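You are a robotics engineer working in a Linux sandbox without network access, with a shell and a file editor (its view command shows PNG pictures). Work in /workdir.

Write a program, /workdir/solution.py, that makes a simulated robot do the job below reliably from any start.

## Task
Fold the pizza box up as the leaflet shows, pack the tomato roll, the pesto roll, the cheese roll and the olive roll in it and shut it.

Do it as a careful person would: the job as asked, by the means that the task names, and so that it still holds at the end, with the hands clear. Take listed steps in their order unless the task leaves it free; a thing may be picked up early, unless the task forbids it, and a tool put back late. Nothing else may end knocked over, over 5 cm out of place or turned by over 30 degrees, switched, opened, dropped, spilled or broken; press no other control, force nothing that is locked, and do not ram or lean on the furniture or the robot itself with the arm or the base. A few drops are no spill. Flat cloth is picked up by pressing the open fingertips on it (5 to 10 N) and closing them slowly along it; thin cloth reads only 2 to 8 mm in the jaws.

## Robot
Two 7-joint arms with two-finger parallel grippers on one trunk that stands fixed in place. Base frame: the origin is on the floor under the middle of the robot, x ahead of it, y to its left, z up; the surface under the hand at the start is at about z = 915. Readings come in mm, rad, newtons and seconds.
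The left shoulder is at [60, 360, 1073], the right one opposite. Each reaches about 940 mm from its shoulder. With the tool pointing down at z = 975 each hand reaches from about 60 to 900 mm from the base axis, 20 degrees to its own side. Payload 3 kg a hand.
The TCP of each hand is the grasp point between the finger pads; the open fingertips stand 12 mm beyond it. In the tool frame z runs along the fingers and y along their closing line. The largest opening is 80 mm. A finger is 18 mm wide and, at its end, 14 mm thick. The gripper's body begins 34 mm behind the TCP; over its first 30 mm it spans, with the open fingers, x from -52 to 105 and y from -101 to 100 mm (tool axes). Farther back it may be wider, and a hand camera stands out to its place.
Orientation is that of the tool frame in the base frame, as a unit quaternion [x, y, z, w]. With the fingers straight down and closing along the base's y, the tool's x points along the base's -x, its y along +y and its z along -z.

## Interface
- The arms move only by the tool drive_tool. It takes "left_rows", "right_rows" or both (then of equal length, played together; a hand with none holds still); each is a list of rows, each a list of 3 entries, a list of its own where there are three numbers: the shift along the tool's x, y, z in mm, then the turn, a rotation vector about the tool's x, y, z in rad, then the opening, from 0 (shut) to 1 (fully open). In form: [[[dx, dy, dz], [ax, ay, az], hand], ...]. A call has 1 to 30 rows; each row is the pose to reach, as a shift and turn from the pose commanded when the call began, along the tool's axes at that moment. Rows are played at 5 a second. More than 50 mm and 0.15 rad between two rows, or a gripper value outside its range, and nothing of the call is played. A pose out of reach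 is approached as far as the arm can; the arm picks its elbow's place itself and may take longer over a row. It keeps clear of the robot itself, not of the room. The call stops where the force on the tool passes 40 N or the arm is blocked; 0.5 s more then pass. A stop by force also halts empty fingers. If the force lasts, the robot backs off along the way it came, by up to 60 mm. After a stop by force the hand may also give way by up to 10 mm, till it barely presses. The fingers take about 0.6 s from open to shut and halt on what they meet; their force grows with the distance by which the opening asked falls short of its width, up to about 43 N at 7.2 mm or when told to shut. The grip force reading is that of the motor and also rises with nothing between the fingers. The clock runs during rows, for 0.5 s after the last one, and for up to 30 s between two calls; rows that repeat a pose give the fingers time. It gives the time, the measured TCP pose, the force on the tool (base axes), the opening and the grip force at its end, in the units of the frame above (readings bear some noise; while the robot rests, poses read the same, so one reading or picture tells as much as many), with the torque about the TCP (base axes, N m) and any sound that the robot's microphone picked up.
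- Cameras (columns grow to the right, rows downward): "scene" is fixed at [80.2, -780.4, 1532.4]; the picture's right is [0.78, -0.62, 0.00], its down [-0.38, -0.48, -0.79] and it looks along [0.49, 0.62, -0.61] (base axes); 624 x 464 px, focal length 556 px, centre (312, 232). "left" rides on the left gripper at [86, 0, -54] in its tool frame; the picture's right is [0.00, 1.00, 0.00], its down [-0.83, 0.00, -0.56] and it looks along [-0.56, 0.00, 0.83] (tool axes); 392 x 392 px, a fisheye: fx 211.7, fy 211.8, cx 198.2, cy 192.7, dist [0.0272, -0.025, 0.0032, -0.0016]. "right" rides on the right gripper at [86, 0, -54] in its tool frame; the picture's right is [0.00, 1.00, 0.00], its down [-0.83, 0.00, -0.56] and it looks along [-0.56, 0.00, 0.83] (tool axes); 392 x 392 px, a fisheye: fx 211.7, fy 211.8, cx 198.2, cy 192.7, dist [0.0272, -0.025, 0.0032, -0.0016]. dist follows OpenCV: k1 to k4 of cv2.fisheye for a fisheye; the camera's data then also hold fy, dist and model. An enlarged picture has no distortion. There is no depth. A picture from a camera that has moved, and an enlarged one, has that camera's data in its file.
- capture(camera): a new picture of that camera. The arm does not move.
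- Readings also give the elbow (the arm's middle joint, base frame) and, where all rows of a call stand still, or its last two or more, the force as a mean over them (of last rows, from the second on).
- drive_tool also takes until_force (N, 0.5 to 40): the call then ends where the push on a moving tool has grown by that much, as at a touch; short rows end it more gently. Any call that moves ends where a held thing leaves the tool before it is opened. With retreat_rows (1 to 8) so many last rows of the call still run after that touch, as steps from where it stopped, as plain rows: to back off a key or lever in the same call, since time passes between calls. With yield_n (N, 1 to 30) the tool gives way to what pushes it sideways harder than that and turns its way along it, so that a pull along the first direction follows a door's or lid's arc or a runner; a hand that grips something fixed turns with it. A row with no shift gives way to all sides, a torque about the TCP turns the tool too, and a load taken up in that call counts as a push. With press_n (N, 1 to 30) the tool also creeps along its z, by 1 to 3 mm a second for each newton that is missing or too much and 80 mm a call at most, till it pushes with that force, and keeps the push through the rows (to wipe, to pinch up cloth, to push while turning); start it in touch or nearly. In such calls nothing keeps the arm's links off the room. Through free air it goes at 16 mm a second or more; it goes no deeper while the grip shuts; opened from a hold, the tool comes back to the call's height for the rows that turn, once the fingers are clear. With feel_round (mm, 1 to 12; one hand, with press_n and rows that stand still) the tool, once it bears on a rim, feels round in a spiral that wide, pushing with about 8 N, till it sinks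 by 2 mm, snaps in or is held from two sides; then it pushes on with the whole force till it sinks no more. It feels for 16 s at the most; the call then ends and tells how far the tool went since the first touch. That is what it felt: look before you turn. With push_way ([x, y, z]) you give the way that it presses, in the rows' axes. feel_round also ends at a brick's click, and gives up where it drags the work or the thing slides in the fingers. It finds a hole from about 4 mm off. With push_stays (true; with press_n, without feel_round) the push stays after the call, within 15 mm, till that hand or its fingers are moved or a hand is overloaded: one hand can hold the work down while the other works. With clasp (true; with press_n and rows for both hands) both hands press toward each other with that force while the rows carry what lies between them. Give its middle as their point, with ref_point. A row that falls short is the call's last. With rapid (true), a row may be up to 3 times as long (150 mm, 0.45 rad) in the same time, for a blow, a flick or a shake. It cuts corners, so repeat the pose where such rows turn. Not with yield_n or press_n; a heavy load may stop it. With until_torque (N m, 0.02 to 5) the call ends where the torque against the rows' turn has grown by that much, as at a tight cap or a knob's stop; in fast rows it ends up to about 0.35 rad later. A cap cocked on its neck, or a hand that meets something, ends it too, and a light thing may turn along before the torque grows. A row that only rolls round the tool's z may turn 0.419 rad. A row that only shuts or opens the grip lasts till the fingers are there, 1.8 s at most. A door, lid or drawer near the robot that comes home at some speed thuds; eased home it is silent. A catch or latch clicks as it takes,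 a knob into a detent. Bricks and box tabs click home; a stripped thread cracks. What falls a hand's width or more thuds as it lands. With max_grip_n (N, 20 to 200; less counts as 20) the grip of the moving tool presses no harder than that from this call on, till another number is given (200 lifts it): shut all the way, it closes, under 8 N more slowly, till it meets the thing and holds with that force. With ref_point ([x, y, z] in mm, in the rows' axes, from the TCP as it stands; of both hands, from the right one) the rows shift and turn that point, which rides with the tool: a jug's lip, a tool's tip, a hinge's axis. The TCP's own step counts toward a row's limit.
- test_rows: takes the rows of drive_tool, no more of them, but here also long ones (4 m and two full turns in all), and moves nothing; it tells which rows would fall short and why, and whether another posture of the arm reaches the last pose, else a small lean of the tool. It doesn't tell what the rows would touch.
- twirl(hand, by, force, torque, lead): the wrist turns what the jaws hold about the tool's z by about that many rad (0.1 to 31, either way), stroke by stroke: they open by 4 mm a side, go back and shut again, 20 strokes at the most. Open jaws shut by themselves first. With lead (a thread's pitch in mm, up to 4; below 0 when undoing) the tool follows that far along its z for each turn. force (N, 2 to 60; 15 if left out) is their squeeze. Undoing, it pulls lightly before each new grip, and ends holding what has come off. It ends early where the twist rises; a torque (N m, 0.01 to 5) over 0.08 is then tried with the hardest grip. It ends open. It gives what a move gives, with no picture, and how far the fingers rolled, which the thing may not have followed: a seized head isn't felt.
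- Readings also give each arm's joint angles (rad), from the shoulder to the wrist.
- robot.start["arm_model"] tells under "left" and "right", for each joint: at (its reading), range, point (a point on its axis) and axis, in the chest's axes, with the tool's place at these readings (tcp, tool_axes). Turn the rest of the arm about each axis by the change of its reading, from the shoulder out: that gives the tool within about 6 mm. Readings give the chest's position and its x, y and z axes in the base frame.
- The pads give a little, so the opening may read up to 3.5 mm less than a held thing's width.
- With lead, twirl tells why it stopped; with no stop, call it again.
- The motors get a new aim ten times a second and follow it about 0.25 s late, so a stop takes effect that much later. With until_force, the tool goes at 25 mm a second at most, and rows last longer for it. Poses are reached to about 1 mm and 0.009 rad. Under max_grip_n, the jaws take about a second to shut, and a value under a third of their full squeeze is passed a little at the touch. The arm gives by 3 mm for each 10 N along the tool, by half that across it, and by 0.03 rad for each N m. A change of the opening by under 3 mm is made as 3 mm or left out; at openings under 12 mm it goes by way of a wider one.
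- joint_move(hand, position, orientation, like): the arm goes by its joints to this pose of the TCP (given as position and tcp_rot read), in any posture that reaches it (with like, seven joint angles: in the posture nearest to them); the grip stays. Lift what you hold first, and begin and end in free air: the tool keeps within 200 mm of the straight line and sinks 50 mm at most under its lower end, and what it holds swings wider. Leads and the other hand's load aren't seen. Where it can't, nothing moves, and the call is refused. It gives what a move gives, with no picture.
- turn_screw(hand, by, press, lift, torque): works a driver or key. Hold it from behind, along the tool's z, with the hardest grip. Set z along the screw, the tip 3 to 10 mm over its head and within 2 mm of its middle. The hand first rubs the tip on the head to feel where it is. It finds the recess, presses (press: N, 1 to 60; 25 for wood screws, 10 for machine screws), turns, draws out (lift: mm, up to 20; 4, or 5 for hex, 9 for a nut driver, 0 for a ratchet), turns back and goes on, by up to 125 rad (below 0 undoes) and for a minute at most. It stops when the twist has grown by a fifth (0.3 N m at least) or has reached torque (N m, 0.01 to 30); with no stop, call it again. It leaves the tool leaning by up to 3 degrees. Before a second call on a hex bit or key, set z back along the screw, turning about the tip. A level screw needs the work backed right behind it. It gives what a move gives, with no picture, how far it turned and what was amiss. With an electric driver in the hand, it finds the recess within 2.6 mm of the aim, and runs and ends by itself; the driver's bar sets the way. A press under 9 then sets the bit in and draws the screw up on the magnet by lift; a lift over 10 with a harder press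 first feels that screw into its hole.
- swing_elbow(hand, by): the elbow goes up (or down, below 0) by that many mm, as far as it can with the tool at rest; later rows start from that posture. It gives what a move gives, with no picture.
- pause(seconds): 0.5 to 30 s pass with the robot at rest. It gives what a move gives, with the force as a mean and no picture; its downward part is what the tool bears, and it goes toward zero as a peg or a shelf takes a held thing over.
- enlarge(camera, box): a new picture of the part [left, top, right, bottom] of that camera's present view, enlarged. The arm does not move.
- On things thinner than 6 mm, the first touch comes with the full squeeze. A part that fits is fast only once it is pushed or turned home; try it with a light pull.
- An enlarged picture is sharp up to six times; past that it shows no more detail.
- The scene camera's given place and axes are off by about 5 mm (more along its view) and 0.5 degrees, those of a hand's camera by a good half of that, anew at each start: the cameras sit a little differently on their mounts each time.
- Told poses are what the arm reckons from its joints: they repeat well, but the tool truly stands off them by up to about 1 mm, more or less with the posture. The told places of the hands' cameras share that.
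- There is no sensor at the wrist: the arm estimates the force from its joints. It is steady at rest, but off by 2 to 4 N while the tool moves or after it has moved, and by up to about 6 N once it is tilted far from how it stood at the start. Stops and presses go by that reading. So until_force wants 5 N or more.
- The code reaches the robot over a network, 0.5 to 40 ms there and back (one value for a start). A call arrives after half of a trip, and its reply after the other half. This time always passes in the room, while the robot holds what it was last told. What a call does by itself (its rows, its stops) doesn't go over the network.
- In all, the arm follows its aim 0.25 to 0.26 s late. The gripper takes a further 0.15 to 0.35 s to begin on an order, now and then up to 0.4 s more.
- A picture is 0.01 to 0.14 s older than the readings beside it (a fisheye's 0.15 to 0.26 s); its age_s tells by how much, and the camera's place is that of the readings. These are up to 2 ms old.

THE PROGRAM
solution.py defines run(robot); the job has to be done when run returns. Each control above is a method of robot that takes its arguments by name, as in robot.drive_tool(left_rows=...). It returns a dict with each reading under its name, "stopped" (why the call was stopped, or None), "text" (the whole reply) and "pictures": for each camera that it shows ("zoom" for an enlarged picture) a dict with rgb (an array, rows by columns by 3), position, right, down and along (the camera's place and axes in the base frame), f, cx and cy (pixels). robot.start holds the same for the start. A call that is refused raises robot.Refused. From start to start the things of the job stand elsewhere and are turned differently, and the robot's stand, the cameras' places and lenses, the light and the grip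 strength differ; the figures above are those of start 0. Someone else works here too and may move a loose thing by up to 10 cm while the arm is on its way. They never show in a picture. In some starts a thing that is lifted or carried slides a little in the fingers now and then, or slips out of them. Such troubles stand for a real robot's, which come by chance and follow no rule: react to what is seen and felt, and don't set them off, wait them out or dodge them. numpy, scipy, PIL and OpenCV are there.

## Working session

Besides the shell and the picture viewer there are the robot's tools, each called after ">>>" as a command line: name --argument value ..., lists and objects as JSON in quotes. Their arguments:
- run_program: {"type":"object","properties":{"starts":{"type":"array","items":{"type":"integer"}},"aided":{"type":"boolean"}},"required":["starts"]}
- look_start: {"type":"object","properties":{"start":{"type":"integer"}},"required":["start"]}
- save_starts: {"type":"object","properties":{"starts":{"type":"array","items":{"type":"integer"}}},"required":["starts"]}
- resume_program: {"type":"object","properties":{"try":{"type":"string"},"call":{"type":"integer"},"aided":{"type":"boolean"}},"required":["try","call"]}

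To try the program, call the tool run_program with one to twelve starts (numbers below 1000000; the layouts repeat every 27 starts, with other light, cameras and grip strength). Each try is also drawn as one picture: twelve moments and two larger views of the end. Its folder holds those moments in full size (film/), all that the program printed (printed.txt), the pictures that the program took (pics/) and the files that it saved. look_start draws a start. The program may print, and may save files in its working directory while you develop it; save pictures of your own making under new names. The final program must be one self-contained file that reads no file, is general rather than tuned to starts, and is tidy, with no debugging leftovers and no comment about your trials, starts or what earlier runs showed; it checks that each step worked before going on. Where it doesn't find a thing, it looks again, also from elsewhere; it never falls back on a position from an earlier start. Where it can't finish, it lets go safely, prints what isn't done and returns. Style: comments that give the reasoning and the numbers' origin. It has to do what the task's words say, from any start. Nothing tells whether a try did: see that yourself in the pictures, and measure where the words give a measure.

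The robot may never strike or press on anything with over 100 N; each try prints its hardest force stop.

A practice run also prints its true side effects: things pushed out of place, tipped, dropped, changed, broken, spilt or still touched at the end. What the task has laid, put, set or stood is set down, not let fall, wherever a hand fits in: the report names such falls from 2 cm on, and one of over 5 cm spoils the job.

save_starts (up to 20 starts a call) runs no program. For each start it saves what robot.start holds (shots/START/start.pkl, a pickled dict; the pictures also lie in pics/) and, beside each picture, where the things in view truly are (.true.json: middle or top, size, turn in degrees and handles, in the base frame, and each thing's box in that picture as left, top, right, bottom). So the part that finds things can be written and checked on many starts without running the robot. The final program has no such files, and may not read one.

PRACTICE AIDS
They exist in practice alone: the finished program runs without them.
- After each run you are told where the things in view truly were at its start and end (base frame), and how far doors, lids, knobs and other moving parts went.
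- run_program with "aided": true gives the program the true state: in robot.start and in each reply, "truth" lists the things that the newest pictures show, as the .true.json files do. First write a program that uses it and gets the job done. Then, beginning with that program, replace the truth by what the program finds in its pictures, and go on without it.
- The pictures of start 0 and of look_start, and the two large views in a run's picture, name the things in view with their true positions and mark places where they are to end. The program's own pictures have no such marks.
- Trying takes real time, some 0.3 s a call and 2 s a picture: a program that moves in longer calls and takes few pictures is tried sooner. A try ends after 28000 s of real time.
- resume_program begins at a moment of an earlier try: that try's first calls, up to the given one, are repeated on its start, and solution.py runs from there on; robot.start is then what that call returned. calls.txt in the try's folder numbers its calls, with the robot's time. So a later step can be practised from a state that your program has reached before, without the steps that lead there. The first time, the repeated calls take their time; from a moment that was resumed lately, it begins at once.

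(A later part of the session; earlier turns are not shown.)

```bash
cd /workdir; awk '/fold up the near side/,/fold in the near back/' runs/086_start66/log.txt | cut -c1-200; for d in runs/086*; do awk '/fold up the near side/,/fold in the near back/' $d/log.txt | grep ' fit ' | sed 's/.*share/share/' | cut -c1-150; echo; done
```

```text
== fold up the near side call 67 t 133
    m68 fold_near_side:1214 t136 R [-54.7 260.4 164.1] e [1.3 0.4 0.1] F [-1.8 -0.4  0.3] w 79.7 g 0.0  
    m70 set_near_side:1208 t145 L [ 82.  -65.2  30.8] e [ 0.4 -0.1  1. ] F [ 0.3 -0.1  5.9] w 2.5 g 44.5  
    m71 set_near_side:1208 t146 L [ 99.2 -65.6  27.6] e [ 0.1 -0.4  0.2] F [ 0.3 -0.4  5.3] w 2.5 g 44.1  
    m72 look:927 t148 R [ -5.5 170.1 159.3] e [0.5 0.1 0.3] F [-2.4  1.9 -2.3] w 79.7 g 0.0  
  #73 fit BAD [ 607.4 -284.   180.1] share 0.42 doubt 0.7 true-est u 8.4 v -2.1 yaw -0.1 tilt 4 | Fbe=-1 Fwing=14 Nside=70
    m74 look:927 t150 R [-35.9 169.7 199.2] e [ 0.1 -0.3  0.2] F [-0.5 -0.4 -2.4] w 79.7 g 0.0  
  #75 fit ok [ 603.7 -284.6  179.3] share 0.58 doubt 0.6 true-est u 4.7 v -2.6 yaw 0.7 tilt 4 | Fbe=-1 Ffe=-1 Fside=78 Nside=70
== fold in the far back ear call 75 t 150
    m76 set_near_side:1208 t151 L [103.6 -63.4  27.4] e [ 0.2 -0.4  0. ] F [-1.3 -0.2  5.1] w 2.5 g 43.3  
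    m77 push_ear:1224 t155 R [-65.4 123.9  14.1] e [ 0.1 -0.1 -0.2] F [-3.4 -0.5  0.3] w 79.7 g 0.0  
    m79 push_ear:1225 t162 R [-54.9  31.9  15.3] e [0.7 0.3 0.3] F [-1.1  0.5 -1.3] w 80.0 g 0.5  
    m80 push_ear:1227 t165 R [-35.6  77.2  96.6] e [1.  0.  0.4] F [-4.   0.5 -0.8] w 79.7 g 0.0  
    m81 look:927 t166 R [-74.3  66.8 159.6] e [ 0.2 -0.2  0.6] F [-0.9  0.7 -2.2] w 79.7 g 0.1  
  #82 fit ok [ 604.1 -281.1  180.7] share 0.54 doubt 0.7 ear-+:60/62.3 true-est u 5.1 v 1.8 yaw -0.7 tilt 4 | back=-1 front=1 Fbe=62 Ffe=-1 Fside=78 Nside=70
== fold in the far front ear call 82 t 166
    m83 slide:1170 t168 L [102.2 -62.5  26.1] e [-0.1 -0.5 -1.3] F [0.1 0.1 1. ] w 2.5 g 43.5  
    m84 look:927 t169 R [-74.1  67.  159.2] e [0.4 0.  0.2] F [-2.7 -0.7 -1.6] w 79.7 g 0.1  
  #85 fit ok [ 571.4 -282.4  179.9] share 0.74 doubt 0.7 true-est u 2.4 v -0.4 yaw -0.9 tilt 3 | back=-1 front=1 Fbe=62 Ffe=-1 Fside=78 Nside=69
  at [ 571.4 -282.4  179.9] depth 48.0
    m86 let_go:1079 t172 L [101.  -63.5  26.5] e [ 0.3 -0.3 -0.8] F [-0.1  0.3  0.2] w 55.2 g 0.2  
    m87 let_go:1080 t173 L [124.5 -84.   78.4] e [ 0.9 -0.7 -0.6] F [ 0.2 -0.3  0.1] w 55.2 g 0.1  
    m88 come_level:1096 t175 L [ 180.9 -169.7  199.9] e [ 0.9  0.3 -0.1] F [ 0.1 -0.2  0.2] w 28.2 g 0.0  
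    m90 come_level:1096 t179 L [ 117.6 -186.9    2. ] e [ 0.1 -0.4  0.5] F [ 0.3 -0.1 -1.5] w 28.2 g 0.1  
    m92 look:927 t181 R [-74.   67.4 159.1] e [0.5 0.4 0.1] F [-3.4 -0.7 -1.6] w 79.7 g 0.0  
  #93 fit ok [ 569.6 -283.2  179.3] share 0.96 doubt 0.5 side+:61/57.7 true-est u 0.6 v -1.1 yaw -0.3 tilt 0 | front=1 Fbe=62 Ffe=-1 Fwing=14 Fside=78 Nside=58
    m94 fold_far_front_ear:1252 t184 L [  62.3 -176.2    0.7] e [-0.2 -0.2 -0.8] F [ 0.8  0.2 -0.1] w 28.2 g 0.1  
    m95 grasp:1065 t185 L [  62.  -176.2    1.6] e [-0.5 -0.2  0.1] F [0.9 0.3 2.6] w 2.5 g 43.9  
    m96 push_ear:1224 t188 R [ -65.7 -123.8   14.8] e [-0.3  0.2  0.6] F [-1.5  0.7 -0.1] w 79.7 g 0.0  
    m98 push_ear:1225 t196 R [-54.8 -31.5  15.4] e [0.7 0.2 0.4] F [-2.7  1.1 -1. ] w 80.0 g 0.3  
    m99 push_ear:1227 t198 R [-36.3 -76.6  96.2] e [0.3 0.5 0. ] F [-1.9 -0.  -2. ] w 79.7 g 0.0  
    m100 let_go:1079 t200 L [  62.3 -176.3    1.1] e [-0.2 -0.3 -0.4] F [ 0.9  0.1 -0.5] w 56.1 g 0.0  
    m101 let_go:1080 t201 L [ 121.  -187.4    1.7] e [-0.5 -0.   0.2] F [ 0.4 -0.2 -1. ] w 56.1 g 0.1  
    m102 fold_far_front_ear:1257 t205 L [ 180.3 -170.5  199.7] e [ 0.3 -0.5 -0.3] F [-0.8 -0.  -1.4] w 27.9 g 0.1 R [-74.2  67.6 159.2] e [0.2 0.6 0.2] F [-4.1 -0.1 -1.9] w 79.7 g 0.0  
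    m103 look:927 t206 R [-73.9  67.4 159.3] e [0.5 0.4 0.3] F [-4.6 -0.4 -1.9] w 79.7 g 0.0  
  #104 fit ok [ 570.3 -283.7  179. ] share 0.87 doubt 0.5 ear--:64/70.7 side+:58/57.5 true-est u 2.3 v -0.7 yaw 0.0 tilt 0 | Fbe=62 Ffe=71 Fwing=14 Fside=76 Nside=58
== fold in the near back ear call 104 t 206
share 0.89 doubt 0.4 true-est u 0.7 v -1.5 yaw 0.6 tilt 0 | Fbe=-1 Fwing=15 Nside=66
share 0.88 doubt 0.4 ear-+:62/67.0 true-est u 1.4 v -1.9 yaw 0.4 tilt 0 | Fbe=67 Ffe=-1 Fside=77 Nside=66
share 0.97 doubt 0.4 true-est u 0.7 v -1.7 yaw -0.1 tilt 0 | Fbe=67 Ffe=-1 Fside=77 Nside=66
share 0.94 doubt 0.4 side+:56/57.3 true-est u 1.0 v -1.3 yaw 0.9 tilt 0 | Fbe=67 Ffe=-1 Fwing=15 Fside=77 Nside=57
share 0.87 doubt 0.5 ear--:64/70.9 side+:56/57.2 true-est u 1.7 v -1.7 yaw 0.2 tilt 0 | Fbe=67 Ffe=71 Fwing=15 Fside=75 Nside=57

share 0.92 doubt 0.4 true-est u 2.8 v -0.4 yaw 0.1 tilt 1 | Nside=65
share 0.83 doubt 0.6 ear-+:60/69.0 true-est u 3.9 v 0.8 yaw 0.1 tilt 1 | Fbe=69 Fside=75 Nside=65
share 0.90 doubt 0.5 true-est u 3.2 v 1.2 yaw 0.5 tilt 1 | Fbe=69 Fside=75 Nside=65
share 0.93 doubt 0.4 side+:56/56.7 true-est u 3.2 v 0.2 yaw 0.6 tilt 0 | Fbe=69 Fwing=12 Fside=75 Nside=57
share 0.95 doubt 0.5 ear--:66/72.2 side+:56/56.6 true-est u 4.3 v 0.2 yaw 0.8 tilt 0 | Fbe=69 Ffe=72 Fwing=12 Fside=74 Nside=57

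share 0.91 doubt 0.4 true-est u 1.9 v -1.3 yaw 0.5 tilt 0 | Fbe=-1 Fwing=14 Nside=66
share 0.88 doubt 0.5 ear-+:58/66.1 true-est u 2.9 v 0.1 yaw 0.3 tilt 0 | Fbe=66 Ffe=-1 Fside=76 Nside=66
share 0.93 doubt 0.5 true-est u 3.0 v 0.8 yaw 0.3 tilt 0 | Fbe=66 Ffe=-1 Fside=76 Nside=66
share 0.95 doubt 0.4 side+:66/57.0 true-est u 1.9 v -0.3 yaw 0.3 tilt 0 | Fbe=66 Ffe=-1 Fwing=14 Fside=76 Nside=57
share 0.88 doubt 0.5 ear--:68/73.0 side+:56/56.9 true-est u 3.0 v -0.6 yaw 0.6 tilt 0 | Fbe=66 Ffe=73 Fwing=14 Fside=75 Nside=57

share 0.96 doubt 0.4 true-est u 2.5 v -1.3 yaw 0.0 tilt 0 | Fbe=-1 Fwing=14 Nside=65
share 0.86 doubt 0.5 ear-+:62/67.9 true-est u 3.2 v -0.3 yaw -0.1 tilt 0 | Fbe=68 Ffe=-1 Fside=76 Nside=65
share 0.93 doubt 0.5 true-est u 2.3 v -0.6 yaw 0.7 tilt 0 | Fbe=68 Ffe=-1 Fside=76 Nside=65
share 0.94 doubt 0.4 side+:57/57.1 true-est u 2.7 v -0.9 yaw -0.3 tilt 0 | Fbe=68 Ffe=-1 Fwing=14 Fside=76 Nside=57
share 0.92 doubt 0.5 ear--:66/72.6 side+:56/57.1 true-est u 4.3 v -0.2 yaw -0.1 tilt 0 | Fbe=68 Ffe=73 Fwing=13 Fside=74 Nside=57

share 0.95 doubt 0.4 true-est u -0.2 v -0.3 yaw 0.2 tilt 0 | Fbe=-1 Fwing=14 Nside=66
share 0.89 doubt 0.6 ear-+:64/68.2 true-est u 1.4 v -0.8 yaw -0.1 tilt 0 | Fbe=68 Ffe=-1 Fside=77 Nside=66
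share 0.94 doubt 0.5 true-est u 1.0 v -1.0 yaw -0.0 tilt 0 | Fbe=68 Ffe=-1 Fside=77 Nside=66
share 0.94 doubt 0.5 side+:66/57.3 true-est u 1.1 v -1.8 yaw -0.1 tilt 0 | Fbe=68 Ffe=-1 Fwing=14 Fside=77 Nside=57
share 0.87 doubt 0.5 ear--:62/71.7 side+:56/57.2 true-est u 2.3 v -0.9 yaw 0.3 tilt 0 | Fbe=68 Ffe=72 Fwing=14 Fside=76 Nside=57

share 0.90 doubt 0.4 true-est u 2.0 v 1.1 yaw 0.3 tilt 1 | Fbe=-1 Fwing=14 Nside=65
share 0.90 doubt 0.5 ear-+:62/69.1 true-est u 2.6 v 1.0 yaw 0.7 tilt 1 | Fbe=69 Ffe=-1 Fside=76 Nside=65
share 0.93 doubt 0.6 true-est u 2.5 v 2.1 yaw 0.8 tilt 1 | Fbe=69 Ffe=-1 Fside=76 Nside=66
share 0.96 doubt 0.5 side+:56/57.6 true-est u 2.3 v 0.7 yaw 0.9 tilt 0 | Fbe=69 Ffe=-1 Fwing=14 Fside=76 Nside=58
share 0.93 doubt 0.5 ear--:66/72.3 side+:57/57.6 true-est u 3.2 v 1.1 yaw 0.9 tilt 0 | Fbe=69 Ffe=72 Fwing=14 Fside=76 Nside=58

share 0.95 doubt 0.4 true-est u 2.1 v -1.7 yaw 0.1 tilt 0 | Fbe=-1 Fwing=12 Nside=66
share 0.92 doubt 0.5 ear-+:60/67.2 true-est u 3.4 v -0.4 yaw 0.0 tilt 0 | Fbe=67 Ffe=-1 Fside=76 Nside=66
share 0.94 doubt 0.5 true-est u 2.9 v 0.2 yaw 0.0 tilt 0 | Fbe=67 Ffe=-1 Fside=76 Nside=66
share 0.96 doubt 0.5 side+:66/57.0 true-est u 3.2 v -0.1 yaw 0.1 tilt 0 | Fbe=67 Ffe=-1 Fwing=12 Fside=76 Nside=57
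share 0.90 doubt 0.5 ear--:66/73.0 side+:56/56.9 true-est u 3.5 v -0.8 yaw 0.3 tilt 0 | Fbe=67 Ffe=73 Fwing=12 Fside=75 Nside=57

share 0.42 doubt 0.7 true-est u 8.4 v -2.1 yaw -0.1 tilt 4 | Fbe=-1 Fwing=14 Nside=70
share 0.58 doubt 0.6 true-est u 4.7 v -2.6 yaw 0.7 tilt 4 | Fbe=-1 Ffe=-1 Fside=78 Nside=70
share 0.54 doubt 0.7 ear-+:60/62.3 true-est u 5.1 v 1.8 yaw -0.7 tilt 4 | back=-1 front=1 Fbe=62 Ffe=-1 Fside=78 Nside=70
share 0.74 doubt 0.7 true-est u 2.4 v -0.4 yaw -0.9 tilt 3 | back=-1 front=1 Fbe=62 Ffe=-1 Fside=78 Nside=69
share 0.96 doubt 0.5 side+:61/57.7 true-est u 0.6 v -1.1 yaw -0.3 tilt 0 | front=1 Fbe=62 Ffe=-1 Fwing=14 Fside=78 Nside=58
share 0.87 doubt 0.5 ear--:64/70.7 side+:58/57.5 true-est u 2.3 v -0.7 yaw 0.0 tilt 0 | Fbe=62 Ffe=71 Fwing=14 Fside=76 Nside=58
```

```bash
cd /workdir && ls src bak | head -60 && diff -r src bak/src_086 && echo same
```

```text
bak:
src_051
src_053
src_054
src_059
src_076
src_081
src_085
src_086

src:
a_model.py
b_vision.py
c_things.py
d_arms.py
e_poses.py
f_job.py
same
```

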